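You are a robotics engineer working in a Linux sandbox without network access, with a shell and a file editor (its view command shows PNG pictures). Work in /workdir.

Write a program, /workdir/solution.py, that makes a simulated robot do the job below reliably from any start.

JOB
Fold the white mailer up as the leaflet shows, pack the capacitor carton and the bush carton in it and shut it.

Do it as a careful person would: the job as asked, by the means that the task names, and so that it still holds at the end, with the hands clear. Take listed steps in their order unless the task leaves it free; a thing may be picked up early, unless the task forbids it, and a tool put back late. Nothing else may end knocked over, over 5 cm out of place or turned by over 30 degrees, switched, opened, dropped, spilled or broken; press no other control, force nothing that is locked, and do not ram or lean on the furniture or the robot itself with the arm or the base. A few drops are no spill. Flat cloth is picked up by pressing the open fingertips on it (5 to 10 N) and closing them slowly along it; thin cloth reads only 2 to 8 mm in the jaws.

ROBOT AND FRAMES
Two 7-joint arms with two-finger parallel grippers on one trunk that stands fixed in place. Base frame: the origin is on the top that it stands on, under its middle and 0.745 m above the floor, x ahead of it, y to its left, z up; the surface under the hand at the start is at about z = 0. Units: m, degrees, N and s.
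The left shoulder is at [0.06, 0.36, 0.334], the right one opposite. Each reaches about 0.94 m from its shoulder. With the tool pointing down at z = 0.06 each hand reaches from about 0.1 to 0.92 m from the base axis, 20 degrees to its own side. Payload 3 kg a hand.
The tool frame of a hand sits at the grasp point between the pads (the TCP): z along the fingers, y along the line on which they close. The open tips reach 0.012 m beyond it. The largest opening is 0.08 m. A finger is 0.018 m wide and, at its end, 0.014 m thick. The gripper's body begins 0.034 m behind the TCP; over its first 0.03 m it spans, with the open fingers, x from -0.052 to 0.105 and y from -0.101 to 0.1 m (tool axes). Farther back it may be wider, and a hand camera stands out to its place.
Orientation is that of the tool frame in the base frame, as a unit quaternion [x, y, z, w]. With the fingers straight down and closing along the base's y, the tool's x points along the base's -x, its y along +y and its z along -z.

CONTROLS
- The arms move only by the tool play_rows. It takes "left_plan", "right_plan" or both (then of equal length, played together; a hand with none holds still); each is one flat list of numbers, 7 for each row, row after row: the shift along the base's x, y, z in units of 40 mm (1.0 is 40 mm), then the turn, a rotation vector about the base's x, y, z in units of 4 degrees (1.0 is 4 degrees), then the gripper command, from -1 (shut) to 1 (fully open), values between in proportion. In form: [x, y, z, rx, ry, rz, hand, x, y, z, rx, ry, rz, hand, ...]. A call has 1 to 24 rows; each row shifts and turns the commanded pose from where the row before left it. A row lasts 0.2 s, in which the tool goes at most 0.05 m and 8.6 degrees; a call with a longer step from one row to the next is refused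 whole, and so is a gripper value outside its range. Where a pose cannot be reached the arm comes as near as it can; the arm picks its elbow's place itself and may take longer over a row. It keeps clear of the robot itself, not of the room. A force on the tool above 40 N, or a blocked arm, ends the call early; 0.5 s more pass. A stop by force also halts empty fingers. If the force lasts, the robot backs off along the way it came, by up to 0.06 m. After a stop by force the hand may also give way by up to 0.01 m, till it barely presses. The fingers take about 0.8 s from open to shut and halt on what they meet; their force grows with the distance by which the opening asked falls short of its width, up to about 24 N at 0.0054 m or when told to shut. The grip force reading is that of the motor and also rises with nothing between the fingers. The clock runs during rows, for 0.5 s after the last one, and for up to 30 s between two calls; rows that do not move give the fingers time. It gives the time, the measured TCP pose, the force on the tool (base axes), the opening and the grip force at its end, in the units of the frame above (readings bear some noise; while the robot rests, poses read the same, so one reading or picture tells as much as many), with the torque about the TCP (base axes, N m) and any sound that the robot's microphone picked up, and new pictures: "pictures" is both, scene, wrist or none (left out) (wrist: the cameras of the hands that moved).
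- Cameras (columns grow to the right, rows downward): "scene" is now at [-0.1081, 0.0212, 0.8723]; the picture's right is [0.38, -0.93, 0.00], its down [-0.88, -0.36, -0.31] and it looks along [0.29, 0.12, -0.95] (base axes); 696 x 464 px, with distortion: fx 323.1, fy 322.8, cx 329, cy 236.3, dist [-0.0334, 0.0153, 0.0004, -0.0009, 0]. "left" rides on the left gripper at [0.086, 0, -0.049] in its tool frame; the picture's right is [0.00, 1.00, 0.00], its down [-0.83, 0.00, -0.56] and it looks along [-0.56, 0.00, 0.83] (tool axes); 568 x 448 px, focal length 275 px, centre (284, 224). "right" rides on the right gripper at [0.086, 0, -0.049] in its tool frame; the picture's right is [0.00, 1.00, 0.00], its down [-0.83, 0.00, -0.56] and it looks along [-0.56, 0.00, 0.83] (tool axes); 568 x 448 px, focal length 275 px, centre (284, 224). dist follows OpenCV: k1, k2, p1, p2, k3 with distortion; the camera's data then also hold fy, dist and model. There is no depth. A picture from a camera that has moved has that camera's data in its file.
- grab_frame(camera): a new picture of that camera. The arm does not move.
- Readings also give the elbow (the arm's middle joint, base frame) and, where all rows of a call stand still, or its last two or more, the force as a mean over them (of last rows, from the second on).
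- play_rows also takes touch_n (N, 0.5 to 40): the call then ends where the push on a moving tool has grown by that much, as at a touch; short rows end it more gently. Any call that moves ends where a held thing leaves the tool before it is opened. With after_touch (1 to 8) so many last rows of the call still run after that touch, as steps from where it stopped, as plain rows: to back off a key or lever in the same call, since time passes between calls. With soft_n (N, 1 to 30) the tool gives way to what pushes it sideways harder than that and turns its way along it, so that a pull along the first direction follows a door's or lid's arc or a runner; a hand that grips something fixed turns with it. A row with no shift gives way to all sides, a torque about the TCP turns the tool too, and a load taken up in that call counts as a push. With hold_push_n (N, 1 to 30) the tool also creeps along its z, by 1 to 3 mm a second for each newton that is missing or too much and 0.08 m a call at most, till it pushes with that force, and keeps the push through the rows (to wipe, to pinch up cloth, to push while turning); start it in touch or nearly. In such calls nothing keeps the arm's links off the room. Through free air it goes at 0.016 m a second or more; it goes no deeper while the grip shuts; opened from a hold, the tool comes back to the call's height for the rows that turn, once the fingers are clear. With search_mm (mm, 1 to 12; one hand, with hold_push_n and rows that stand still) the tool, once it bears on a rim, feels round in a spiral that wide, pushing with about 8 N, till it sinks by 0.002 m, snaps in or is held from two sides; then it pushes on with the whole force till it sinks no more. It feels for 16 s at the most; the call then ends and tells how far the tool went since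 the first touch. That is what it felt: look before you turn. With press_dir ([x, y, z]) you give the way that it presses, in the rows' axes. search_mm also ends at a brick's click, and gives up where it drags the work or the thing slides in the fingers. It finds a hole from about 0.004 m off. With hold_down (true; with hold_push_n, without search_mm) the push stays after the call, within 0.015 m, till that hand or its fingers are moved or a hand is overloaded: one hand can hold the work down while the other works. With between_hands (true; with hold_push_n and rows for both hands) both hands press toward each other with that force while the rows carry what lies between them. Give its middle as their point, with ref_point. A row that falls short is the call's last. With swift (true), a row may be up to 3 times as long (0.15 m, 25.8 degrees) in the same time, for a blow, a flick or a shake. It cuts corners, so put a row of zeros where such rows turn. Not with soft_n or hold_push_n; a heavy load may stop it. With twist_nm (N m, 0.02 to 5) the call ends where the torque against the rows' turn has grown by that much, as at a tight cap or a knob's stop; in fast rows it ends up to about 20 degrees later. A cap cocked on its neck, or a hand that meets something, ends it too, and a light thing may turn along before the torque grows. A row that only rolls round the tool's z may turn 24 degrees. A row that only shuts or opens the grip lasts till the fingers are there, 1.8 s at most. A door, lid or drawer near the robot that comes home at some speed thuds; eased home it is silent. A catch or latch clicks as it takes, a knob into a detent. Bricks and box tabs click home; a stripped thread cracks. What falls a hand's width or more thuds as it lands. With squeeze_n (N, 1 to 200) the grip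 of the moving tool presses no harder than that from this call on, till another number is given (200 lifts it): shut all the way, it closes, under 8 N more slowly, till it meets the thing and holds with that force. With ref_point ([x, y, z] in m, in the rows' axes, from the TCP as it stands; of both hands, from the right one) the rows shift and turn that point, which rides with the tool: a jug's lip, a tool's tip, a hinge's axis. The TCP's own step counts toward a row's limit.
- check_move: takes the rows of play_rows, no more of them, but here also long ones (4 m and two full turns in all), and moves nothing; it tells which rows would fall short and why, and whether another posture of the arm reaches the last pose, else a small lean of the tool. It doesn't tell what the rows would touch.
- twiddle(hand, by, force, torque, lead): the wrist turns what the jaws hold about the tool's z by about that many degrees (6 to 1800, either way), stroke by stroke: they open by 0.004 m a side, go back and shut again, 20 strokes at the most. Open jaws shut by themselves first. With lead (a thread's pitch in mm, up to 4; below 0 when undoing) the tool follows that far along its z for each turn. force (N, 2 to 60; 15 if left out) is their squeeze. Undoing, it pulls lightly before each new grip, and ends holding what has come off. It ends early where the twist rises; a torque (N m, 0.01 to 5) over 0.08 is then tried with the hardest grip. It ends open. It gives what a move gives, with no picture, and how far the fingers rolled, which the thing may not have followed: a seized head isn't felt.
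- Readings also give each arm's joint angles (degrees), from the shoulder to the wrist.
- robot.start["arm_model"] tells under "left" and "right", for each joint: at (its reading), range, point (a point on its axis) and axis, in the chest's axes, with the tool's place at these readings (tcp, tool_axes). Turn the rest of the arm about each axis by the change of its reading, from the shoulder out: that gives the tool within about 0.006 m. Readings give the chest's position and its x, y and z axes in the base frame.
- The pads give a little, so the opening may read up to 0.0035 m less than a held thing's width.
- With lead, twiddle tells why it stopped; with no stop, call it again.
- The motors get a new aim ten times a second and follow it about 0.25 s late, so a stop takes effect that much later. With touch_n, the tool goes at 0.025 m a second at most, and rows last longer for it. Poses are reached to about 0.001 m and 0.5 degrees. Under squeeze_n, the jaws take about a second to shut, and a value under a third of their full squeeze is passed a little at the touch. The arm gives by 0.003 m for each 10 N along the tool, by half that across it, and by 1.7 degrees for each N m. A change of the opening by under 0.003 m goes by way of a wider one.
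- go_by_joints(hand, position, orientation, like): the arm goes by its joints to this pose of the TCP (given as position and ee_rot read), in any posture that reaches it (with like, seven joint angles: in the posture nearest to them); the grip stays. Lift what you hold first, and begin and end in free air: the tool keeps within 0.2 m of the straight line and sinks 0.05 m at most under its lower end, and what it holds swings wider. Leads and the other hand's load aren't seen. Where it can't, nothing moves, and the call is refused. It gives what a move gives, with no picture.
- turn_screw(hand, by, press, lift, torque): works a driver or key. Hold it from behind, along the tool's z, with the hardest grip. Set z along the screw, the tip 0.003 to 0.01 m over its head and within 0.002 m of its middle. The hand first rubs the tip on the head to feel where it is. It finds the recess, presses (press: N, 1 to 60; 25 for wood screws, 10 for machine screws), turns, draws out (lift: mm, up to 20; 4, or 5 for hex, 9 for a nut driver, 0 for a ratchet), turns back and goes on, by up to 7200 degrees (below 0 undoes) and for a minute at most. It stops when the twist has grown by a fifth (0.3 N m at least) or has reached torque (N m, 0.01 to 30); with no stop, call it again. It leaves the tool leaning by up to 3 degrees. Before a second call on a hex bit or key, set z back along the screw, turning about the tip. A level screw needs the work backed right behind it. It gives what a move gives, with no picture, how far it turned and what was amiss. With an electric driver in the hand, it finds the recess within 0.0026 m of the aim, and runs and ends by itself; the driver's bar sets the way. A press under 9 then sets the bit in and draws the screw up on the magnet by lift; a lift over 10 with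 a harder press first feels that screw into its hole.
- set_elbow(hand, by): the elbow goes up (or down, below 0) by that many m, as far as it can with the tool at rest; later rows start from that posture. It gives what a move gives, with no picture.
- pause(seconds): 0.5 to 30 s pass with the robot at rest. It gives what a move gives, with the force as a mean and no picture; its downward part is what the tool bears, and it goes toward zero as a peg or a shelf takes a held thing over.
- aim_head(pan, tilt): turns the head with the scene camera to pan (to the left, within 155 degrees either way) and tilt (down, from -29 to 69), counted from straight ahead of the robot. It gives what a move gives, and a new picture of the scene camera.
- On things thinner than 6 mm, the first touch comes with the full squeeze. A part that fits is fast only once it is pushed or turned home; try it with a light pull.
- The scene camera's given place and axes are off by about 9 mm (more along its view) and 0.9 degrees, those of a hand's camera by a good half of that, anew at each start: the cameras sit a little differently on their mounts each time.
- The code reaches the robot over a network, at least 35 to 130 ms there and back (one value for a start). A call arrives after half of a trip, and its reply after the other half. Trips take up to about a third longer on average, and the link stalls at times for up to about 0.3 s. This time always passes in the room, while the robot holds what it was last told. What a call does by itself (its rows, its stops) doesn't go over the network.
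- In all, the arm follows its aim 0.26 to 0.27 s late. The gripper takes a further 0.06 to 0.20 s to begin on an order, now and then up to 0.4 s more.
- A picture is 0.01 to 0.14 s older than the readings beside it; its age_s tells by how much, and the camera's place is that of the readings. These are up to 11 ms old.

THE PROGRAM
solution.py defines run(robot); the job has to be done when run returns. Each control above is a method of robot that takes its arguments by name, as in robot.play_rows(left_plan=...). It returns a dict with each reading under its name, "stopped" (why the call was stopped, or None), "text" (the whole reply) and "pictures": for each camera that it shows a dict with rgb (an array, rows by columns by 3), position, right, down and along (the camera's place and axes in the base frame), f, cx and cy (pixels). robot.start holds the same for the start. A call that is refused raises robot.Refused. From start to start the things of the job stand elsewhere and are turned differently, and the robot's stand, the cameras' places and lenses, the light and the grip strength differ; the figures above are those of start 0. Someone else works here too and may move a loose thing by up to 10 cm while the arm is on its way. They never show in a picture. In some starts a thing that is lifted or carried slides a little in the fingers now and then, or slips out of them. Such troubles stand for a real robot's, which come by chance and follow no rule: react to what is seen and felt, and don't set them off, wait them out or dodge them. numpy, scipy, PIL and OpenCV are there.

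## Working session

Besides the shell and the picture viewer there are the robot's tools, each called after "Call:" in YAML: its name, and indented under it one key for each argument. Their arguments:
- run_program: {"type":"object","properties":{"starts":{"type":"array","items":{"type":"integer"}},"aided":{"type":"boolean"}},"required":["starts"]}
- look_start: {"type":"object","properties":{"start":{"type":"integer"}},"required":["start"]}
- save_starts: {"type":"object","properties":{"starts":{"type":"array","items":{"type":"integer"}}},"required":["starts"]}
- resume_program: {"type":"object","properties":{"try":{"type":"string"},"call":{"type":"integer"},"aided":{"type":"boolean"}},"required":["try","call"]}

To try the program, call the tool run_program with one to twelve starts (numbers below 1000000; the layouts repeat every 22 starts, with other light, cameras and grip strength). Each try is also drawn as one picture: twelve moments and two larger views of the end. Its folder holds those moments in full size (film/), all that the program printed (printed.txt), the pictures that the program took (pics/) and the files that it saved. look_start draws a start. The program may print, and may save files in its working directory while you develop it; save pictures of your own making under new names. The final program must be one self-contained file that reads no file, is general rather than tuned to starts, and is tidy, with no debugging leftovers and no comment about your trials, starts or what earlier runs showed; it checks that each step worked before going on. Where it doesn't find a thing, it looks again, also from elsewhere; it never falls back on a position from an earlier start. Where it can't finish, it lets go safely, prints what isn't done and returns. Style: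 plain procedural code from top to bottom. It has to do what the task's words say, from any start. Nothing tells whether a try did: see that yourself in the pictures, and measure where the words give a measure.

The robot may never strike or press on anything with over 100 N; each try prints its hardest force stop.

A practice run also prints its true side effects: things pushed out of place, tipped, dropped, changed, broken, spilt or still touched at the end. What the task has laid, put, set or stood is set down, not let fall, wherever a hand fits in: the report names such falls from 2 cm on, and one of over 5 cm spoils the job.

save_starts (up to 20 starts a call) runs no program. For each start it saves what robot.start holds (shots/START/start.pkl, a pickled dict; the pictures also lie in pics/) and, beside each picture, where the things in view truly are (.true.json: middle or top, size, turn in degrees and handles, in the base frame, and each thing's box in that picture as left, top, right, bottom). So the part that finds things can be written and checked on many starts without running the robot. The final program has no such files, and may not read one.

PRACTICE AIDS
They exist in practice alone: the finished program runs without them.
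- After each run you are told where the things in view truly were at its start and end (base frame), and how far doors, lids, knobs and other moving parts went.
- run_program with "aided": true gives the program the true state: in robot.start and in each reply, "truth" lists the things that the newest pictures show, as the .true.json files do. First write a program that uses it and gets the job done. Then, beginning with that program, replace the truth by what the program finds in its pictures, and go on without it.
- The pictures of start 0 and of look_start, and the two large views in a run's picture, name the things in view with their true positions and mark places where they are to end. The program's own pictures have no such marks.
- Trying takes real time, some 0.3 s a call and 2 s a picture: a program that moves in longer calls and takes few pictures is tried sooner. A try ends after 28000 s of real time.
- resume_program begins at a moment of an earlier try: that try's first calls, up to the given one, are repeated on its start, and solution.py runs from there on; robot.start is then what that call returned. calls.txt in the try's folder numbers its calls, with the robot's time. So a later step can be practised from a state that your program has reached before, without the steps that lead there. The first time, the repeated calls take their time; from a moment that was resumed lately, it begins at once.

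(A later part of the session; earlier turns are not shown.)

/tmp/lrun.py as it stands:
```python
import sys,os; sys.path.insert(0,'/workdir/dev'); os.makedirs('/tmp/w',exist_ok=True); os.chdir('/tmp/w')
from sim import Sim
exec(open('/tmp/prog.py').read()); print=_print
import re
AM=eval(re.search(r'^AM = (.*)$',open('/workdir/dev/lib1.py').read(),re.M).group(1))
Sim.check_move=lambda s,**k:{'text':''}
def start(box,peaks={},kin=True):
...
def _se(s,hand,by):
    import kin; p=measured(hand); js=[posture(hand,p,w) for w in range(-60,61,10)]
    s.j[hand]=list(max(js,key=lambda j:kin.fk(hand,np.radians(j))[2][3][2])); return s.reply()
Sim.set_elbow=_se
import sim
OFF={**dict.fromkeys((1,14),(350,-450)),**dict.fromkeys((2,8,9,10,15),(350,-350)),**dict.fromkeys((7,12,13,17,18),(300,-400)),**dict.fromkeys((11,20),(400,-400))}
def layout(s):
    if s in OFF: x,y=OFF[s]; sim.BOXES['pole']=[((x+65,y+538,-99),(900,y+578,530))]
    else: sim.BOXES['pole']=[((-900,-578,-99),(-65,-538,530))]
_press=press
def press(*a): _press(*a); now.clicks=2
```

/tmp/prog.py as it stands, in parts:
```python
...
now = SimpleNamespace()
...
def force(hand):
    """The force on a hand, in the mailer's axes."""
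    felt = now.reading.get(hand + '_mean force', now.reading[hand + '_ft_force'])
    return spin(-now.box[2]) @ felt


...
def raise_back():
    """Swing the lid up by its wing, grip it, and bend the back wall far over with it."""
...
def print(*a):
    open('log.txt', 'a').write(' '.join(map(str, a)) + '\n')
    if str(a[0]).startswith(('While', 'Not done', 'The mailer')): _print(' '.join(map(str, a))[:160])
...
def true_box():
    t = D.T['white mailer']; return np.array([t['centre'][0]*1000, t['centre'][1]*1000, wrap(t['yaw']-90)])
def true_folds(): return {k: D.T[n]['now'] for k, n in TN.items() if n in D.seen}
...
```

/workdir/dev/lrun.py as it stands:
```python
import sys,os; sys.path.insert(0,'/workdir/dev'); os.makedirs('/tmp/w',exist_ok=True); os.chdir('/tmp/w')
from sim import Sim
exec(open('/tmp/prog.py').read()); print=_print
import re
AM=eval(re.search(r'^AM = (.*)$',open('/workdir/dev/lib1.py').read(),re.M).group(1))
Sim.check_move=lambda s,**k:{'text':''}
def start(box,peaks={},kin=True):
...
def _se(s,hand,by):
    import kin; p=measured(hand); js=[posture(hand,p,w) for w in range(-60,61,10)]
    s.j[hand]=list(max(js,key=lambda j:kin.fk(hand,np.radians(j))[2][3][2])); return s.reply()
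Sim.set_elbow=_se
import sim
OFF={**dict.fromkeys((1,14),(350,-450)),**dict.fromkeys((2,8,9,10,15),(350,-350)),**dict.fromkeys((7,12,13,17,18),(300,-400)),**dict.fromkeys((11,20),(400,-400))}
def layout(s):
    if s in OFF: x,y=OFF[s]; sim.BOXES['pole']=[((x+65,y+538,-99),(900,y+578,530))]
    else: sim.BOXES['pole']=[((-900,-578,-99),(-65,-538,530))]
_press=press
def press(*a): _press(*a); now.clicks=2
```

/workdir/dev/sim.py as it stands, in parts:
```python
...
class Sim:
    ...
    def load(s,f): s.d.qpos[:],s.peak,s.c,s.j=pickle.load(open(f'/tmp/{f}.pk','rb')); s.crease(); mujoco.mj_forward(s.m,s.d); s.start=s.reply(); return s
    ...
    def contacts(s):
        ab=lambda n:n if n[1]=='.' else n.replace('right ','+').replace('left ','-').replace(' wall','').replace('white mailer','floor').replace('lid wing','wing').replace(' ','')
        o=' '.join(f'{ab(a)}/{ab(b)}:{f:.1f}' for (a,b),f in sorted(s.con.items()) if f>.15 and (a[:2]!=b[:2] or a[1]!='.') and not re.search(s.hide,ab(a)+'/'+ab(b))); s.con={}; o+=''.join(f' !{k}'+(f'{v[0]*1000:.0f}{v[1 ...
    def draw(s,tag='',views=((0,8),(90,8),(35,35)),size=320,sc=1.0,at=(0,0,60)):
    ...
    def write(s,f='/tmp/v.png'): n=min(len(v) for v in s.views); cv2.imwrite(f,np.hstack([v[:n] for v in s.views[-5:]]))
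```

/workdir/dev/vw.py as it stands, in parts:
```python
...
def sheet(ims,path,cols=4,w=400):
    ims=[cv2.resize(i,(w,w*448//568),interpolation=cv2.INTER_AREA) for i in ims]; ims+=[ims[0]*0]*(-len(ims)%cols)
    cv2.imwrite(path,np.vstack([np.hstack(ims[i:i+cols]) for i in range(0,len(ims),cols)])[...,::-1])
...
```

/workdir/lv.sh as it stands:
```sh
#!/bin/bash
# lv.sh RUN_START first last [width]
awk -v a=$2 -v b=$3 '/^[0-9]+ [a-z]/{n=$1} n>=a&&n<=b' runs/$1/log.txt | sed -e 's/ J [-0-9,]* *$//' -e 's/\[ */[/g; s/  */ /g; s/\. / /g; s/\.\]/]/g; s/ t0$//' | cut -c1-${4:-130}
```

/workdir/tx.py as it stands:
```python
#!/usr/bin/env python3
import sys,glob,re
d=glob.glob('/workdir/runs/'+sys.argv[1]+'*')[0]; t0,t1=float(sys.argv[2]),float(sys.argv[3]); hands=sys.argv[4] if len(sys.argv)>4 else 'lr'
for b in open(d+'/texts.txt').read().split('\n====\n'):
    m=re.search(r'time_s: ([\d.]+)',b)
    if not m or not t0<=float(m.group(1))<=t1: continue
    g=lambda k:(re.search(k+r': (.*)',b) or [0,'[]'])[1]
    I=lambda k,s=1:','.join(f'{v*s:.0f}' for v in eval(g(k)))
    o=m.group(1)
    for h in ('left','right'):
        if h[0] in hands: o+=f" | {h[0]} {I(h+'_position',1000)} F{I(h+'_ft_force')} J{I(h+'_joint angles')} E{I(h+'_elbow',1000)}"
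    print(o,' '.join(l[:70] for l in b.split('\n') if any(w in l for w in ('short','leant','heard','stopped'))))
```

View /tmp/sheet.png

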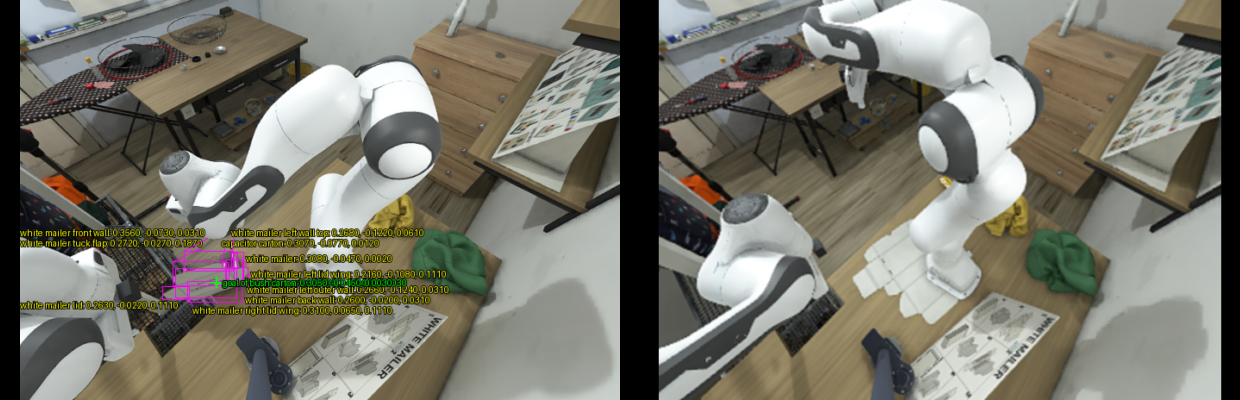

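```bash
cd /workdir && echo == 4; ./lv.sh 127_start4 3 3 150 | grep -v TROUBLE | head -36; echo == 30; ./lv.sh 127_start30 6 7 150 | grep -v "TROUBLE r" | head -24; for s in 2 7 27 38 43 6 25; do ./lv.sh 127_start$s 6 7 | grep -A3 "B=.*/" | head -5 | grep -v "^7" | cut -c1-70 | tr '\n' '|'; echo; done
```

```text
== 4
3 placing the blank t 86.0 box [132.1 -86 181.4]
 v17l m0.83 e[0.2 0.2 0.3] p0
 slot (1, 1) 6 14 [132.2 -85.8 181.3]
 v18l m0.87 e[-0.5 -3.2 0.3] p0
 !! ["left hand out of reach, approached as far as the arm can: row 4 (row 4: the arm would meet the robot's body; short by 0.014 m and 0.0 degrees)"]
 v19l m0.84 e[0.2 -0 0.3] p3
 slot None 0 14 [132.2 -86 181.3]
 !! ['stopped in row 3 (left hand): the force on the tool passed its limit at 40 N (the readings are from after the stop); the commanded pose is now t
While placing the blank: stopped in row 3 (left hand): the force on the tool passed its limit at 40 N (the readings are from after the stop); the comm
3 placing the blank t 130.6 box [132.2 -86 141.3]
 v20l m0.82 e[0.3 0.8 -0.5] p37
 slot (1, 1) 5 13 [130.3 -91.2 177.5]
 v21l m0.80 e[-1 -2.3 -0.5] p1
 !! ["left hand out of reach, approached as far as the arm can: row 4 (row 4: the arm would meet the robot's body; short by 0.007 m and 0.0 degrees)"]
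 v22l m0.80 e[0.3 0.8 -0.5] p2
 slot None 0 13 [130.3 -91.2 177.5]
 !! ['stopped in row 4 (left hand): the force on the tool passed its limit at 40 N (the readings are from after the stop); the commanded pose is now t
While placing the blank: stopped in row 4 (left hand): the force on the tool passed its limit at 40 N (the readings are from after the stop); the comm
3 placing the blank t 177.6 box [130.3 -91.2 137.5]
 v23l m0.81 e[0.2 0.3 -0.4] p33
 slot (1, 1) 5 13 [126.2 -99.7 170.6]
 v24l m0.74 e[-0.9 -2.9 -0.5] p0
 slot l 0,86,10 F -0,0,0 w0 @126,-100,171
While placing the blank: the fingertips missed the slots
3 placing the blank t 210.9 box [125.1 -102.9 170.5]
 v25l m0.79 e[0.2 -0.1 -0.4] p3
 slot (1, 1) 5 13 [126.2 -100.1 170.6]
 v26l m0.76 e[-1 -3.1 -0.5] p0
 slot l 1,87,10 F 0,-0,0 w0 @126,-100,171
While placing the blank: the fingertips missed the slots
Not done: placing the blank, measuring the right camera, raising the front wall, creasing the back wall, raising the back wall, folding the left ears,
== 30
6 creasing the back wall t 163.7 box [211.8 -112.5 0.2]
 press r -65,21,3 F -4,-4,27 w80 F=74 @211,-113,0
 v24l m0.87 e[0.6 0.5 0.2] p1
 push l 62,46,2 F 8,1,1 w0 F=101 @211,-113,0 t1
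 tipped l 29,47,76 F 1,-1,-2 w0 F=63 B=45 fe+=3 o+=3 o-=2 @195,-112,0 t45
 v25l m0.85 e[0 1.5 -0.1] p10 B=6/13 tilt7
7 raising the back wall t 205.0 box [292 -114.5 -1.1]
 press r 28,-125,3 F 1,-6,31 w80 F=70 B=13 fe+=1 o+=0 o-=-0 @292,-116,-1
 v26l m0.91 e[-0.2 2.2 0 ] p1 B=12/13
 wing l -48,106,117 F 0,-0,-0 w0 w+=28 @292,-116,-1
While raising the back wall: the left hand did not get hold of the card
 TROUBLE l -48,106,117 F -0,-0,-0 w0 @292,-116,-1
7 raising the back wall t 251.0 box [291.8 -113.8 -1 ]
 v27l m0.80 e[1.4 2 -0.1] p2 B=3/12 tilt12
 press r 28,-124,3 F -1,-3,30 w80 @291,-115,-1
 v28l m0.91 e[-0.2 2.1 -0 ] p2 B=13/12
 wing l -48,108,117 F -0,0,-0 w0 @291,-115,-1
While raising the back wall: the left hand did not get hold of the card
 TROUBLE l -48,108,117 F -0,-0,-0 w0 @291,-115,-1
7 raising the back wall t 310.1 box [290.8 -112.9 -1 ]
 v29l m0.78 e[1.6 0.8 -0.1] p2 F=80/70 B=1/16 tilt16
 press r 28,-123,3 F -4,-4,28 w80 B=15 @291,-114,-1
 v30l m0.90 e[-0.1 1.4 -0.1] p1 B=15/15
 wing l -48,106,118 F 0,-0,-0 w0 @291,-114,-1
 v25l m0.86 e[-0.1 0.9 -0.4] p20 B=6/13 tilt6| press r 28,-124,3 F -1,-2,29 w80 F=70 B=13 o+=0 o-=-0 @294,-126,-2| v26l m0.90 e[-1.1 1.7 -0.1] p1 B=13/13| wing l -48,108,119 F -3,7,10 w3 lid=3 @294,-126,-2|
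 v25l m0.77 e[1 0.6 -0.6] p9 B=6/12 tilt7| press r 28,-124,3 F -1,-2,31 w80 B=12 o-=-0 @293,-115,-1| v26l m0.85 e[0.6 1.4 -0.3] p1 B=12/12| wing l -49,107,118 F -2,1,0 w3 o+=0 @293,-115,-1|
 v30l m0.84 e[-1.1 1.1 -0.4] p7 B=5/12 tilt7| press r 28,-124,3 F -1,-2,28 w79 F=70 B=12 fe+=1 o-=-0 @294,-113,-1| v31l m0.92 e[-0.9 1.4 -0.3] p1 B=12/12| wing l -50,106,118 F -1,3,1 w3 lid=3 o+=0 @294,-113,-1|
 v28l m0.86 e[0.6 1.6 -0.1] p3 B=5/13 tilt7| press r 28,-124,3 F -3,-3,28 w80 F=70 B=13 fe+=1 o-=-0 @293,-109,0| v29l m0.92 e[0.6 1.9 0.2] p2 B=12/13| wing l -48,107,118 F -2,-1,1 w3 lid=2 o+=0 @294,-109,0|
 v33l m0.82 e[-0.3 0.4 -0.4] p3 B=5/12 tilt7| press r 28,-124,3 F -1,-2,31 w80 F=70 B=12 fe+=1 o-=0 @294,-109,0| v34l m0.91 e[-1.1 0.9 -0.3] p1 B=12/12| wing l -49,106,118 F -1,0,2 w3 lid=2 o+=0 @294,-109,0|
 v33l m0.83 e[-0.5 -0.1 -0.4] p9 B=5/12 tilt7| press r 28,-124,3 F -1,-3,28 w80 F=69 B=12 lid=-2 fe+=1 o-=-0 @293,-1| v34l m0.92 e[-0.4 0.6 -0.4] p1 B=12/12| wing l -48,105,118 F -1,2,5 w2 lid=1 o+=0 @293,-115,-1|
 v31l m0.85 e[-0.3 0.6 -0.5] p9 B=5/12 tilt7| press r 28,-124,3 F -1,-3,31 w80 F=71 B=12 lid=-2 o-=0 @296,-115,-1| v32l m0.93 e[-0.2 1.2 -0.3] p1 B=12/12| wing l -49,107,118 F -2,3,3 w3 lid=2 o+=0 @296,-115,-1|
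```

```bash
cd /workdir && ./tx.py 127_start30 212 240 l; echo; ./lv.sh 127_start7 7 7 | head -1;  ./tx.py 127_start7 215 245 l | head -14; grep -n "^2[0-3][0-9]\.\| 2[0-3][0-9]\.[0-9] s" runs/127_start30/calls.txt | head -30 | tr '\n' ' '; ls runs/127_start30/film; cat dev/sim.py | head -40
```

```text
213.3 | l 189,-6,162 F-0,0,-0 J71,-8,-0,158,-0,30,-95 E72,327,659 
215.2 | l 117,-12,36 F-1,-0,-0 J78,23,6,165,8,-27,-94 E94,165,595 
219.2 | l 170,-20,99 F-1,3,0 J61,8,16,167,14,-14,-50 E95,240,638 
222.5 | l 287,-4,129 F-0,-1,-1 J-32,26,73,156,-53,9,-3 E234,380,608 
224.8 | l 246,-3,129 F0,-0,-0 J-31,20,75,160,-52,4,3 E211,355,624 
226.2 | l 246,-3,129 F-0,-0,0 J-31,20,75,160,-52,4,3 E211,355,624 
228.1 | l 246,-3,129 F1,1,0 J-31,20,75,160,-52,4,3 E211,355,624 
228.9 | l 246,-3,129 F-0,0,-0 J-31,20,75,160,-52,4,3 E211,355,624 
230.2 | l 246,-3,129 F-1,-0,-0 J-31,20,75,160,-52,4,3 E211,355,624 
231.8 | l 246,2,152 F-0,-0,0 J-51,18,101,164,-27,8,-17 E171,371,639 
235.2 | l 247,6,176 F-1,-0,-1 J42,-12,24,162,43,20,-67 E45,331,657 
236.7 | l 248,9,199 F-1,1,-1 J59,-16,3,162,25,23,-54 E51,365,658 
237.9 | l 248,14,222 F0,0,0 J68,-21,-8,162,11,28,-45 E57,392,662 
239.1 | l 248,14,222 F1,1,0 J67,-21,-8,162,11,28,-45 E57,392,662 

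7 raising the back wall t 210.8 box [294 -114.4 -1.6]
215.6 | l 255,45,242 F0,-1,1 J57,-24,1,158,0,46,-47 E28,403,660 
217.3 | l 223,20,202 F-0,0,0 J64,-17,-0,159,0,38,-71 E56,370,660 
218.7 | l 192,-5,162 F-0,-0,-0 J71,-8,-1,158,0,31,-96 E73,326,658 
220.7 | l 120,-13,38 F-0,0,1 J78,22,5,165,7,-26,-94 E94,171,596 
224.7 | l 172,-20,100 F-1,1,-1 J60,7,16,167,12,-14,-50 E99,249,637 
227.9 | l 288,-2,128 F-1,1,0 J-33,26,73,156,-54,9,-2 E240,382,606 
230.1 | l 248,-1,130 F-2,1,0 J-33,22,77,160,-54,5,3 E214,367,621 
231.5 | l 248,-1,130 F-2,1,0 J-33,22,77,160,-54,6,3 E217,364,622 
232.9 | l 248,-1,130 F-0,-0,1 J-33,21,76,160,-54,5,3 E214,366,624 
235.5 | l 248,-1,130 F-0,0,1 J-33,21,77,160,-54,5,3 E214,366,624 
237.1 | l 248,-1,130 F-1,-0,1 J-33,21,77,160,-54,5,3 E214,366,624 
238.4 | l 248,-1,130 F1,-0,0 J-33,21,77,160,-54,5,3 E214,366,624 
239.7 | l 248,-1,130 F-1,0,-0 J-33,21,77,160,-54,5,3 E214,366,624 
242.5 | l 198,-83,133 F0,-1,1 J-8,24,66,150,-52,9,6 E227,306,610 
126:126 200.2 s play_rows 127:127 201.6 s go_by_joints 128:128 203.6 s go_by_joints 129:129 205.0 s go_by_joints 130:130 205.1 s grab_frame 131:131 206.4 s play_rows 132:132 210.1 s play_rows 133:133 210.2 s grab_frame 134:134 211.9 s go_by_joints 135:135 213.3 s go_by_joints 136:136 215.2 s play_rows 137:137 219.2 s play_rows 138:138 222.5 s play_rows 139:139 224.8 s play_rows 140:140 226.2 s play_rows 141:141 228.1 s play_rows 142:142 228.9 s play_rows 143:143 230.2 s play_rows 144:144 231.8 s go_by_joints 145:145 235.2 s go_by_joints 146:146 236.7 s go_by_joints 147:147 237.9 s go_by_joints 148:148 239.1 s play_rows 00_0s.png
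01_17s.png
02_36s.png
03_60s.png
04_83s.png
05_104s.png
06_124s.png
07_175s.png
08_222s.png
09_279s.png
10_347s.png
11_429s.png
"""local stand-in: blank + two floating hands"""
import re, numpy as np, mujoco, cv2, pickle, kin
from scipy.spatial.transform import Rotation as Rot
from scipy.spatial import ConvexHull
def prism(p,z0=-1.5,z1=1.5): return [(x,y,z) for x,y in p for z in (z0,z1)]
def rect(x0,x1,y0,y1): return [(x0,y0),(x1,y0),(x1,y1),(x0,y1)]
PAN=[('white mailer',None,None,None,0,[rect(-52.5,52.5,-79,79)]+[rect(a,b,79*s,83*s) for s in (1,-1) for a,b in ((-52.5,-38.2),(-16.7,16.7),(38.2,52.5))]+[rect(-52.5,52.5,83*s,88*s) for s in (1,-1)]),
 ('front wall','white mailer',(52.5,0),(0,-1),170,[rect(52.5,111,-85,85)]),('back wall','white mailer',(-52.5,0),(0,1),170,[rect(-111.5,-52.5,-85,85)]),
 ('lid','back wall',(-111.5,0),(0,1),154,[rect(-212.5,-111.5,-77,77)]),
 ('tuck flap','lid',(-212.5,0),(0,1),144,[[(x,y*s) for s in (1,-1) for x,y in ((-212.5,72),(-241,72),(-252,69),(-260,61),(-263,50))]])]
for s,n in ((1,'right'),(-1,'left')):
    for f,m in ((1,'front'),(-1,'back')):
        PAN.append((f'{n} {m} ear',m+' wall',(0,85*s),(s,0),53,[[(v*f,u*s) for u,v in ((85,55.5),(129,55.5),(132.5,59),(132.5,93),(108,107.5),(85,109))]]))
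    PAN+=[(n+' outer wall','white mailer',(0,88*s),(s,0),107,[rect(-53.6,53.6,88*s,147.5*s)]),(n+' wall top',n+' outer wall',(0,147.5*s),(s,0),100,[rect(-50,50,147.5*s,154*s)]),
      (n+' inner wall',n+' wall top',(0,154*s),(s,0),99,[[(49.5,154*s),(47,209.5*s),(-47,209.5*s),(-49.5,154*s)],rect(18.5,36.5,209.5*s,212*s),rect(-36.5,-18.5,209.5*s,212*s)]),
      (n+' lid wing','lid',(0,77*s),(s,0),90,[[(-v,u*s) for u,v in ((77,113.5),(90,117.5),(105,129),(115,141),(125.5,156),(125.5,187),(77,204))]])]
def blk(x0,x1,y0,y1,h0,h1): return prism(rect(x0,x1,y0,y1),-h0,-h1)
cam=[tuple(np.array([86,0,-61.3])+a*np.array([-.83,0,-.56])+[0,b,0]+c*np.array([-.56,0,.83])) for a in (-21,21) for b in (-21,21) for c in (-20,4)]
HAND={'body':blk(-20,20,-100,100,46,47)+blk(-30,30,-100,100,85,112),'block':blk(-52,-30,-17,17,56,98),'cam':cam,'arm':blk(20,95,-15,15,85,108),'wrist':prism([(44*np.cos(a),44*np.sin(a)) for a in np.arange(12)*np.pi/6],-112,-260)}
FING=lambda s:{'tip':blk(-9,9,0,14*s,0,18),'fin':blk(-8.5,8.5,2*s,13.5*s,17,18)+blk(-10,10,2*s,24*s,32,50)}
def build():
    A=[];M={}
    def g(n,v,ex=''):
        M[n]=V=np.array(v,float)
        if len(V)==8 and all(len(set(V[:,i]))==2 for i in range(3)): return f'<geom name="{n}" type="box" pos="{" ".join(map(str,V.mean(0)/1000))}" size="{" ".join(map(str,np.ptp(V,axis=0)/2000))}" {ex}/>'
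        A.append(f'<mesh name="{n}" vertex="{" ".join(f"{c/1000:.5f}" for p in v for c in p)}"/>'); return f'<geom name="{n}" type="mesh" mesh="{n}" {ex}/>'
    def body(P):
        n,par,pos,ax,L,ps=P
        j='<freejoint/>' if par is None else f'<joint name="{n}" pos="{pos[0]/1000} {pos[1]/1000} 0" axis="{ax[0]} {ax[1]} 0" damping="{L*2e-5}" armature="2e-5" frictionloss="{L*0.85e-3*0.1}" solimpfriction="0.999 0.9999 0.001"/>'
        return f'<body name="{n}">{j}'+''.join(g(f'{n}#{i}',prism(p),'density="180" conaffinity="3"') for i,p in enumerate(ps))+''.join(body(Q) for Q in PAN if Q[1]==n)+'</body>'
    W=body(PAN[0]);E=''
    for h in ('left','right'):
        W+=f'<body name="{h}" gravcomp="1" pos="1 0 1"><freejoint name="{h}"/><inertial pos="0 0 0" mass="1" diaginertia=".01 .01 .01"/>'+''.join(g(f'{h[0].upper()}.{k}',v) for k,v in HAND.items())
        for s in '+-': W+=f'<body name="{h}{s}" gravcomp="1"><joint name="{h}{s}" type="slide" axis="0 {s}1 0" range="0 .04" damping="300"/><inertial pos="0 0 0" mass=".1" diaginertia=".0001 .0001 .0001"/>'+''.join(g(f'{h[0].upper()}.{k}{s}',v) for k,v in FING(int(s+'1')).items())+'</body>'
        W+=f'</body><body name="{h}5" mocap="true" pos="1 1 2"><geom name="{h[0].upper()}.bulge" size=".052" contype="2" conaffinity="0"/>'
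        W+='</body>'; E+=f'<joint joint1="{h}+" joint2="{h}-"/>'
    x=f'<mujoco><compiler angle="radian"/><option timestep="0.002" integrator="implicitfast" cone="elliptic" impratio="50" noslip_iterations="4"><flag multiccd="enable"/></option><default><geom friction="0.35" solref="0.006 1" solimp="0.97 0.995 0.001"/></default><asset>{"".join(A)}</asset><worldbody><geom name="table" friction="0.7" type="plane" size="2 2 .1"/><geom name="foot" type="cylinder" size=".052 .005" pos="0 0 .017"/><geom name="post" type="cylinder" size=".022 .2" pos="0 0 .25"/>{W}</worldbody><equality>{E}</equality></mujoco>'
    return mujoco.MjModel.from_xml_string(x),M
BOXES={'pole':[((365,138,-99),(900,178,530)),((415,88,-99),(900,128,530)),((415,188,-99),(900,228,530)),((-900,-578,-99),(-65,-538,530))],'shelf':[((440,400,-99),(900,900,900))],'post':[((-22,-22,0),(22,22,900))],'shirt':[((230,190,0),(400,400,60))]}
def spheres(h,j):
```

```bash
cd /workdir && python3 - <<'E'
import cv2,numpy as np,glob,pickle
a=cv2.imread('runs/127_start30/film/08_222s.png'); a=cv2.resize(a,(int(a.shape[1]*448/a.shape[0]),448))
d=pickle.load(open('runs/127_start30/v028.pkl','rb')); b=cv2.imdecode(d['pic']['rgb'],1)[...,::-1]
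cv2.imwrite('/tmp/sheet.png',np.hstack([a,b]))
E
sed -n 41,140p dev/sim.py | cut -c1-260; cat /tmp/r1.py | cut -c1-200
```

```text
    p,R,P,A=kin.fk(h,np.radians(j)); P=P*1000; sg=1 if h=='right' else -1; e=P[4]+A[4]*384*np.sign((P[3]-P[4])@A[4]); L=lambda a,b,r,n=6:[np.r_[a+(b-a)*t,r] for t in np.linspace(0,1,n)]
    tip=p*1000+R[:,2]*12.3; side=A[5]*sg
    out=L(P[1],P[2],60)+L(P[3]-55*A[3],P[3]+55*A[3],56,3)+L(e,(e+P[4])/2,58)+L((e+P[4])/2+70*side,P[4]+95*side,30)+L(P[4],P[4]+80*side,52,3)+L(tip-R[:,2]*125,tip-R[:,2]*258,44,4)
    return np.array(out+[np.r_[tip+R@v,0] for k in ('body','block','cam') for v in HAND[k]]+[np.r_[tip+R@[36*np.cos(a),36*np.sin(a),-301],4] for a in np.arange(16)*np.pi/8]+[np.r_[tip,9]])
def clear(h,j):
    X=spheres(h,j); C,r=X[:,:3],X[:,3]; o={k:min((np.linalg.norm(C-np.clip(C,a,b),axis=1)-r).min() for a,b in v) for k,v in BOXES.items()}
    m=(C[:,2]-r<265)&(C[:,1]-r<90); edge=np.interp(C[:,1],[-400,-320,-272,-115,0,20,90],[335,342,354,383,360,375,375])
    o['leaf']=min(((edge+.577*C[:,2]-C[:,0])*.866-r)[m],default=99); return o
class Sim:
    class Refused(Exception): pass
    hide='tip./(front$|floor|.outer|.inner|.wing)|ear/.(outer|walltop|inner)'
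    def __init__(s,box=(240,0,0),peaks={},hands=None):
        s.m,s.M=build(); s.d=d=mujoco.MjData(s.m); s.c={}; s.con={}; s.views=[]; s.sq={'left':24,'right':24}; s.j={'left':[0,0,0,130,0,50,-90],'right':[0,0,0,130,0,50,0]}; s.warn={}
        d.qpos[:3]=box[0]/1000,box[1]/1000,.0015; d.qpos[3:7]=np.roll(Rot.from_euler('z',box[2],degrees=True).as_quat(),1)
        s.J=[s.m.joint(P[0]) for P in PAN[1:]]; s.qa=np.array([j.qposadr[0] for j in s.J]); s.ji=np.array([j.id for j in s.J]); s.My=np.array([P[4]*0.78e-3 for P in PAN[1:]])
        s.peak=np.radians([peaks.get(P[0],10) for P in PAN[1:]]); s.crease(); d.qpos[s.qa]=s.m.qpos_spring[s.qa]
        for h,y in (('left',.3),('right',-.38)): s.put(h,np.array([.48,y,.34]),Rot.from_euler('z',90 if y>0 else -180,degrees=True).as_matrix()@np.diag([1.,-1,-1]),.08)
        s.start=s.reply(); s.warn={}
    def save(s,f): pickle.dump((s.d.qpos,s.peak,s.c,s.j),open(f'/tmp/{f}.pk','wb'))
    def load(s,f): s.d.qpos[:],s.peak,s.c,s.j=pickle.load(open(f'/tmp/{f}.pk','rb')); s.crease(); mujoco.mj_forward(s.m,s.d); s.start=s.reply(); return s
    def arm(s,h,p,R):
        s.j[h],e,P=kin.ik(h,p,R,s.j[h]); j=s.j[h]; W=lambda k,v:s.warn.__setitem__(k,max(v,s.warn.get(k,0))); t=h[0].upper()
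        if e>1e-3: W(t+'-SHORT',e*1000)
        if j[3]>172.5: W(t+'j4',j[3])
        if j[5]<-27: W(t+'j6-',-j[5])
        if abs(j[4])>75: W(t+'j5',abs(j[4]))
        for k,v in clear(h,j).items():
            if v<12: s.warn[t+k]=min(v,s.warn.get(t+k,99))
        s.d.mocap_pos[int(h=='right')]=P[4]+kin.fk(h,np.radians(j))[3][5]*(.08 if h=='right' else -.08)
    def gaps(s):
        G={t:[s.m.geom(f'{t}.{k}').id for k in ('body','block','cam','wrist','bulge','fin+','fin-')] for t in 'LR'}
        d,a,b=min((mujoco.mj_geomDistance(s.m,s.d,a,b,.04,None),a,b) for a in G['L'] for b in G['R'])
        if 0!=d<min(.03,s.warn.get('gap',(1,))[0]): s.warn['gap']=(d,s.m.geom(a).name+s.m.geom(b).name)
    def put(s,h,p,R,g):
        s.arm(h,p,R)
        s.c[h]=[p,R,g]; s.d.joint(h).qpos[:]=np.r_[p+R[:,2]*.0123,np.roll(Rot.from_matrix(R).as_quat(),1)]
        for k in '+-': s.d.joint(h+k).qpos=g/2
        mujoco.mj_forward(s.m,s.d)
    def crease(s):
        s.peak=np.maximum(s.peak,s.d.qpos[s.qa]); rest=0.56*(s.peak-0.1745); s.m.qpos_spring[s.qa]=rest; s.m.jnt_stiffness[s.ji]=s.My/(s.peak-rest)
    kin=False; dev={}
    def run(s,to,n=100):
        if s.kin:
            for h in to: s.put(h,*to[h])
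            return s.gaps()
        d=s.d; m=s.m; a={h:list(v) for h,v in s.c.items()}; s.c.update(to); H=[]; e=np.zeros(3); f6=np.zeros(6)
        m0=d.mocap_pos.copy()
        for h in to: s.arm(h,*to[h][:2])
        m1=d.mocap_pos.copy(); s.gaps()
        for h in a:
            t=np.arange(1,n+1)[:,None]/n; R=Rot.from_rotvec(t*Rot.from_matrix(s.c[h][1]@a[h][1].T).as_rotvec())*Rot.from_matrix(a[h][1])
            H.append((m.joint(h).qposadr[0],m.joint(h).dofadr[0],a[h][0]+t*(s.c[h][0]-a[h][0])+R.apply([0,0,.0123]),np.ascontiguousarray(np.roll(R.as_quat(),1,1)),a[h][2]+t[:,0]*(s.c[h][2]-a[h][2]),s.sq[h]))
        for k in range(n):
            for q,v,P,Q,G,sq in H:
                d.qfrc_applied[v:v+3]=2700*(P[k]-d.qpos[q:q+3])-100*d.qvel[v:v+3]; mujoco.mju_subQuat(e,Q[k],d.qpos[q+3:q+7]); d.qfrc_applied[v+3:v+6]=34*e-1.1*d.qvel[v+3:v+6]
                d.qfrc_applied[v+6:v+8]=.75*min(max(4400*(G[k]-(G[k]<1e-4)*.005-d.qpos[q+7]-d.qpos[q+8]),-sq),24)
            d.mocap_pos[:]=m0+(m1-m0)*(k+1)/n; mujoco.mj_step(m,d)
            if k%5==0:
                s.crease()
                for i in range(d.ncon):
                    n1,n2=sorted(m.geom(g).name.split('#')[0] for g in d.contact[i].geom)
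                    if n1[1]=='.' or 'table' not in (n1,n2):
                        mujoco.mj_contactForce(m,d,i,f6); s.con[n1,n2]=max(s.con.get((n1,n2),0),f6[0])
    def reply(s):
        d=s.d; r={'text':'','stopped':None,'chest position':[0,0,.334]}
        for h in s.c:
            b=d.body(h); R=b.xmat.reshape(3,3); p=b.xpos-R[:,2]*.0123; az=np.degrees(np.arctan2(R[1,0],R[0,0])); sg=1 if h=='left' else -1; az=(sg*az+110)%360-110
            r.update({h+'_position':p,h+'_ee_rot':Rot.from_matrix(R).as_quat(),h+'_width':float(d.joint(h+'+').qpos[0]+d.joint(h+'-').qpos[0]),h+'_ft_force':2700*(p-s.c[h][0]),h+'_joint angles':s.j[h],h+'_finger_force':20*(s.c[h][2]<1e-4)})
        R=d.body('white mailer').xmat.reshape(3,3)
        r['truth']=[{'name':'white mailer','centre':d.qpos[:3].copy(),'yaw':90+np.degrees(np.arctan2(R[1,0],R[0,0])),'tilt':round(np.degrees(np.arccos(min(R[2,2],1))))}]+[{'name':j.name,'now':np.degrees(d.qpos[j.qposadr[0]])} for j in s.J]
        return r
    def play_rows(s,left_plan=None,right_plan=None,squeeze_n=None,**kw):
        pl={h:np.reshape(v,(-1,7)) for h,v in (('left',left_plan),('right',right_plan)) if v}
        if squeeze_n:
            for h in pl: s.sq[h]=min(squeeze_n,24)
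        for i in range(len(next(iter(pl.values())))):
            if 'hold_push_n' in kw and not s.kin:
                h=next(iter(pl)); u=np.array(kw['press_dir']); pl[h][i,:3]+=u*(kw['hold_push_n']+s.reply()[h+'_ft_force']@u)*.0003/.04
            s.run({h:[s.c[h][0]+v[i,:3]*.04,Rot.from_rotvec(v[i,3:6]*4,degrees=True).as_matrix()@s.c[h][1],(v[i,6]+1)*.04] for h,v in pl.items()})
        s.run({},200); return s.reply()
    def go_by_joints(s,hand,position,orientation,like=None):
        p,R=np.array(position),Rot.from_quat(orientation).as_matrix()
        if s.kin:
            p0=s.c[hand][0]
            for j in np.linspace(s.j[hand],like,6)[1:-1]:
                a,b,_,_=kin.fk(hand,np.radians(j)); s.j[hand]=j; s.dev={hand:np.linalg.norm(np.linspace(p0,p,50)-a,axis=1).min()*1000}; s.put(hand,a,b,s.c[hand][2]); s.gaps()
            s.dev={}
        s.j[hand]=like or s.j[hand]
        if np.linalg.norm(p-s.c[hand][0])<.04 and not s.kin: s.run({hand:[p,R,s.c[hand][2]]}); s.warn['~'+hand[0]]=s.warn.get('~'+hand[0],0)+1
        else: s.put(hand,p,R,s.c[hand][2]); s.gaps()
        return s.reply()
    def pause(s,seconds): s.run({},100); return s.reply()
    def grab_frame(s,camera): return s.reply()
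    def contacts(s):
        ab=lambda n:n if n[1]=='.' else n.replace('right ','+').replace('left ','-').replace(' wall','').replace('white mailer','floor').replace('lid wing','wing').replace(' ','')
        o=' '.join(f'{ab(a)}/{ab(b)}:{f:.1f}' for (a,b),f in sorted(s.con.items()) if f>.15 and (a[:2]!=b[:2] or a[1]!='.') and not re.search(s.hide,ab(a)+'/'+ab(b))); s.con={}; o+=''.join(f' !{k}'+(f'{v[0]*1000:.0f}{v[1]}' if k=='gap' else f':{v:.0f}') for k,
    def draw(s,tag='',views=((0,8),(90,8),(35,35)),size=320,sc=1.0,at=(0,0,60)):
        out=[]; c=s.d.qpos[:3]*1000+at
        for az,el in views:
            V=Rot.from_euler('zy',[-az,el],degrees=True).as_matrix(); im=np.full((size,size,3),255,np.uint8); zb=np.full((size,size),-1e9); yy,xx=np.mgrid[:size,:size]
exec(open('/tmp/lrun.py').read())
import pickle
def trial(a):
    mu,soft,state,err=a
    global check,show
    r=start((192,-112,0),kin=False); r.load('L10'); now.__dict__.update(pickle.load(open('/tmp/N10.pk','rb'))); now.latched=set(); now.reading=r.reply()
    for i in range(r.m.ngeom):
        if '.tip' in r.m.geom(i).name: r.m.geom_friction[i,0]=mu
    ix={j.name:i for i,j in enumerate(r.J)}
    r.My[ix['right inner wall']]*=soft
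    for n,v in zip(('right outer wall','right wall top','right inner wall'),state): r.peak[ix[n]]=np.radians(v/.56+10); r.d.qpos[r.qa[ix[n]]]=np.radians(v)
    r.crease(); wait(1); take_truth(now.reading); out=[]
    def check(c,t):
        if not c: out.append('FAIL '+t)
    def show(h,tag=''):
        f=true_folds(); out.append(f"{tag[:4]} {f['outer',1]:.0f},{f['top',1]:.0f},{f['inner',1]:.0f} F{np.linalg.norm(force(h)):.0f} j{now.reading[h+'_joint angles'][4]:.0f},{now.reading[h+'_joint an
        if DRAW: r.draw(tag,views=((0,0),),size=320,sc=1.3,at=(0,70,70))
        if tag=='astride': raise Halt
    r.hide='R.tip|ear/.outer'; r.contacts()
    try: roll_side(1)
    except Halt: pass
    if DRAW: r.write('/tmp/sheet.png')
    c=[x for x in r.contacts().split() if not re.search(r':[0-4]\.\d$',x) and '~' not in x]
    return f'{a} '+' | '.join(out[1:])+' '+' '.join(c)
DRAW=len(sys.argv)>1
from multiprocessing import Pool
print('\n'.join([trial(eval(sys.argv[1]))] if DRAW else Pool(2).map(trial,[(1,1,(43,1,30),0),(.5,1,(43,1,38),0),(.5,.7,(43,1,38),0),(.8,.8,(45,2,63),0),(.8,1,(49,38,72),0),(.5,.6,(40,2,45),0),(1.2,1.3
```

View /tmp/sheet.png

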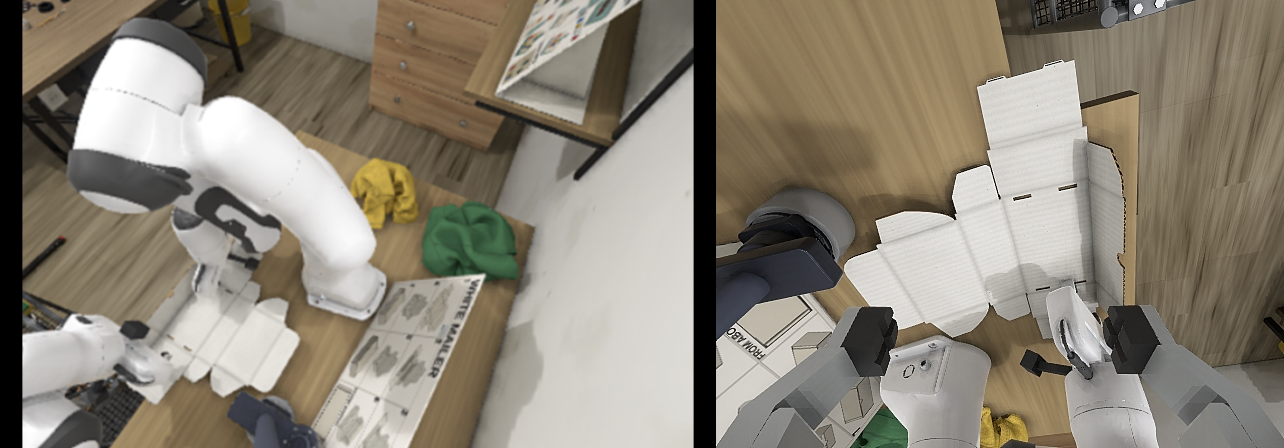

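```bash
cd /workdir && cat /tmp/lrun.py | cut -c1-250; cat src/d_truth.py | cut -c1-160; sed -n '/def write/,$p' dev/sim.py | cut -c1-200; ./mk.py truth out=/tmp/prog.py; cat > /tmp/w1.py <<'E'
exec(open('/tmp/lrun.py').read())
def trial(a):
    mu,soft,ex,ey=a
    global check,show,look
    r=start((294,-114,0),kin=False,peaks={'back wall':39,'front wall':135}); now.latched=set()
    for i in range(r.m.ngeom):
        if '.tip' in r.m.geom(i).name: r.m.geom_friction[i,0]=mu
    ix={j.name:i for i,j in enumerate(r.J)}
    r.My[ix['right lid wing']]*=soft
    out=[]
    def check(c,t):
        if not c: out.append('FAIL '+t)
    def look(*a,**k):
        look0(*a,**k); now.box=true_box()+[ex,ey,0]
    def show(h,tag=''):
        f=true_folds(); out.append(f"{tag[:4]} B{f['back']:.0f} l{f['lid']:.0f} w{f['wing',1]:.0f}/{np.degrees(r.peak[ix['right lid wing']]):.0f} F{np.linalg.norm(force(h)):.0f}")
        if DRAW: r.draw(tag,views=((180,5),(90,85)),size=320,sc=1.3,at=(-150,100,70))
        if tag=='wing': raise Halt
    r.hide='R.tip|ear/.outer'; r.contacts()
    try: raise_back()
    except Halt: pass
    if DRAW: r.write('/tmp/sheet.png')
    c=[x for x in r.contacts().split() if not re.search(r':[0-2]\.\d$',x) and '~' not in x]
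    return f'{a} '+' | '.join(out)+' '+' '.join(c)
look0=look
DRAW=len(sys.argv)>1
from multiprocessing import Pool
print('\n'.join([trial(eval(sys.argv[1]))] if DRAW else Pool(2).map(trial,[(1,1,0,0),(1,.8,0,0),(1,.65,0,0),(1,1,0,2.5),(1,.8,0,2.5),(1,.8,0,-2),(.6,1,0,0),(.6,.8,0,2),(1.4,.8,0,0),(1.4,1,-2,2)])))
E
time python3 /tmp/w1.py
```

```text
import sys,os; sys.path.insert(0,'/workdir/dev'); os.makedirs('/tmp/w',exist_ok=True); os.chdir('/tmp/w')
from sim import Sim
exec(open('/tmp/prog.py').read()); print=_print
import re
AM=eval(re.search(r'^AM = (.*)$',open('/workdir/dev/lib1.py').read(),re.M).group(1))
Sim.check_move=lambda s,**k:{'text':''}
def start(box,peaks={},kin=True):
    Sim.kin=kin; r=Sim(box,peaks); r.start['arm_model']=AM; r.start['pictures']={c:{'rgb':0} for c in ('scene','left','right')}; begin(r); from_truth(); return r
def _se(s,hand,by):
    import kin; p=measured(hand); js=[posture(hand,p,w) for w in range(-60,61,10)]
    s.j[hand]=list(max(js,key=lambda j:kin.fk(hand,np.radians(j))[2][3][2])); return s.reply()
Sim.set_elbow=_se
import sim
OFF={**dict.fromkeys((1,14),(350,-450)),**dict.fromkeys((2,8,9,10,15),(350,-350)),**dict.fromkeys((7,12,13,17,18),(300,-400)),**dict.fromkeys((11,20),(400,-400))}
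def layout(s):
    if s in OFF: x,y=OFF[s]; sim.BOXES['pole']=[((x+65,y+538,-99),(900,y+578,530))]
    else: sim.BOXES['pole']=[((-900,-578,-99),(-65,-538,530))]
_press=press
def press(*a): _press(*a); now.clicks=2


def colour_gains(*a): return 1
def snap(camera, tag=''):
    r = now.robot.grab_frame(camera=camera); take_truth(r); save_view(r, camera, tag); return r
def from_truth():
    b = true_box(); b[2] = now.box[2] + wrap(b[2] - now.box[2]); now.box = b
    for k, v in true_folds().items(): now.fold[k] = v
def look(hand, pose=None, expected=None, still=False):
    pose = np.array(WATCH[hand] if pose is None else pose, float)
    if np.abs(pose - now.aim[hand]).max() > 1: glide(hand, pose)
    now.fold.update(expected or {})
    before = now.box.copy(); snap(hand, expected); from_truth()
    check(not still or np.linalg.norm(now.box[:2] - before[:2]) < 15, 'the mailer has been moved')
def find_mailer(): snap('scene'); from_truth()
def calibrate(hand):
    side = SIDE[hand]
    if hand == 'right': glide('left', PARK['left']); glide('right', ASIDE)
    for x, y, heading in ((100, 0, 90), (100, 0, 0), (80, 120, 20)):
        look(hand, [*(now.box[:2] + [x, y]), 170, side * heading, 0, 0, 80])
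    if hand == 'right': glide('right', ASIDE)
def spot_carton(name, camera):
    snap(camera, name); t = D.T.get(name)
    if not t: return False
    now.cartons[name] = SimpleNamespace(place=np.array([t['centre'][0]*1000, t['centre'][1]*1000, t['yaw']]), size=CARTONS[name]); return True
def search_carton(name):
    for c in ('scene', 'left', 'right'):
        if spot_carton(name, c) and name == 'bush carton': return
def find_carton(name):
    approach(now.cartons[name].place); spot_carton(name, 'right')
    def write(s,f='/tmp/v.png'): n=min(len(v) for v in s.views); cv2.imwrite(f,np.hstack([v[:n] for v in s.views[-5:]]))
(1, 1, 0, 0) pres B12 l-1 w0/10 F24 | wing B90 l2 w1/11 F3 L.tip+/+wing:18.0 L.tip-/+wing:19.2 !Lpole:-44 !Rj4:176 !Rleaf:-5 !Lpost:-3
(1, 0.8, 0, 0) pres B12 l-1 w0/10 F24 | wing B69 l8 w59/62 F3 L.tip+/+wing:18.7 L.tip-/+wing:14.1 !Lpole:-44 !Rj4:176 !Rleaf:-5 !Lpost:-3
(1, 0.65, 0, 0) pres B12 l-1 w0/10 F24 | wing B27 l-1 w36/67 F0 L.tip-/+wing:4.6 !Lpole:-44 !Rj4:176 !Rleaf:-5 !Lpost:-3
(1, 1, 0, 2.5) pres B12 l-1 w0/10 F24 | wing B70 l9 w55/60 F3 L.tip+/+wing:18.9 L.tip-/+wing:13.9 !Lpole:-44 !Rj4:176 !Rleaf:-5 !Lpost:-0
(1, 0.8, 0, 2.5) pres B12 l-1 w0/10 F24 | wing B27 l-1 w31/64 F0 L.tip-/+wing:5.8 !Lpole:-44 !Rj4:176 !Rleaf:-5 !Lpost:-0
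(1, 0.8, 0, -2) pres B12 l-1 w0/10 F24 | wing B68 l8 w63/66 F3 L.tip+/+wing:18.6 L.tip-/+wing:14.6 !Lpole:-44 !Rj4:176 !Rleaf:-6 !Lpost:-5
(0.6, 1, 0, 0) pres B12 l-1 w0/10 F24 | wing B91 l1 w0/10 F3 L.tip+/+wing:13.6 L.tip-/+wing:16.7 !Lpole:-44 !Rj4:176 !Rleaf:-5 !Lpost:-3
(0.6, 0.8, 0, 2) pres B12 l-1 w0/10 F24 | wing B91 l2 w0/10 F2 L.tip+/+wing:15.0 L.tip-/+wing:19.5 !Lpole:-44 !Rj4:176 !Rleaf:-5 !Lpost:-1
(1.4, 0.8, 0, 0) pres B12 l-1 w0/10 F24 | wing B67 l9 w64/66 F2 L.tip+/+wing:15.7 L.tip-/+wing:11.2 !Lpole:-44 !Rj4:176 !Rleaf:-5 !Lpost:-3
(1.4, 1, -2, 2) pres B12 l-1 w0/10 F24 | wing B63 l15 w61/64 F2 L.tip+/+wing:16.1 L.tip-/+wing:15.6 !Lpole:-44 !Rj4:176 !Rleaf:-4 !Lpost:-3
real	0m11.733s
user	0m20.145s
sys	0m0.098s
```

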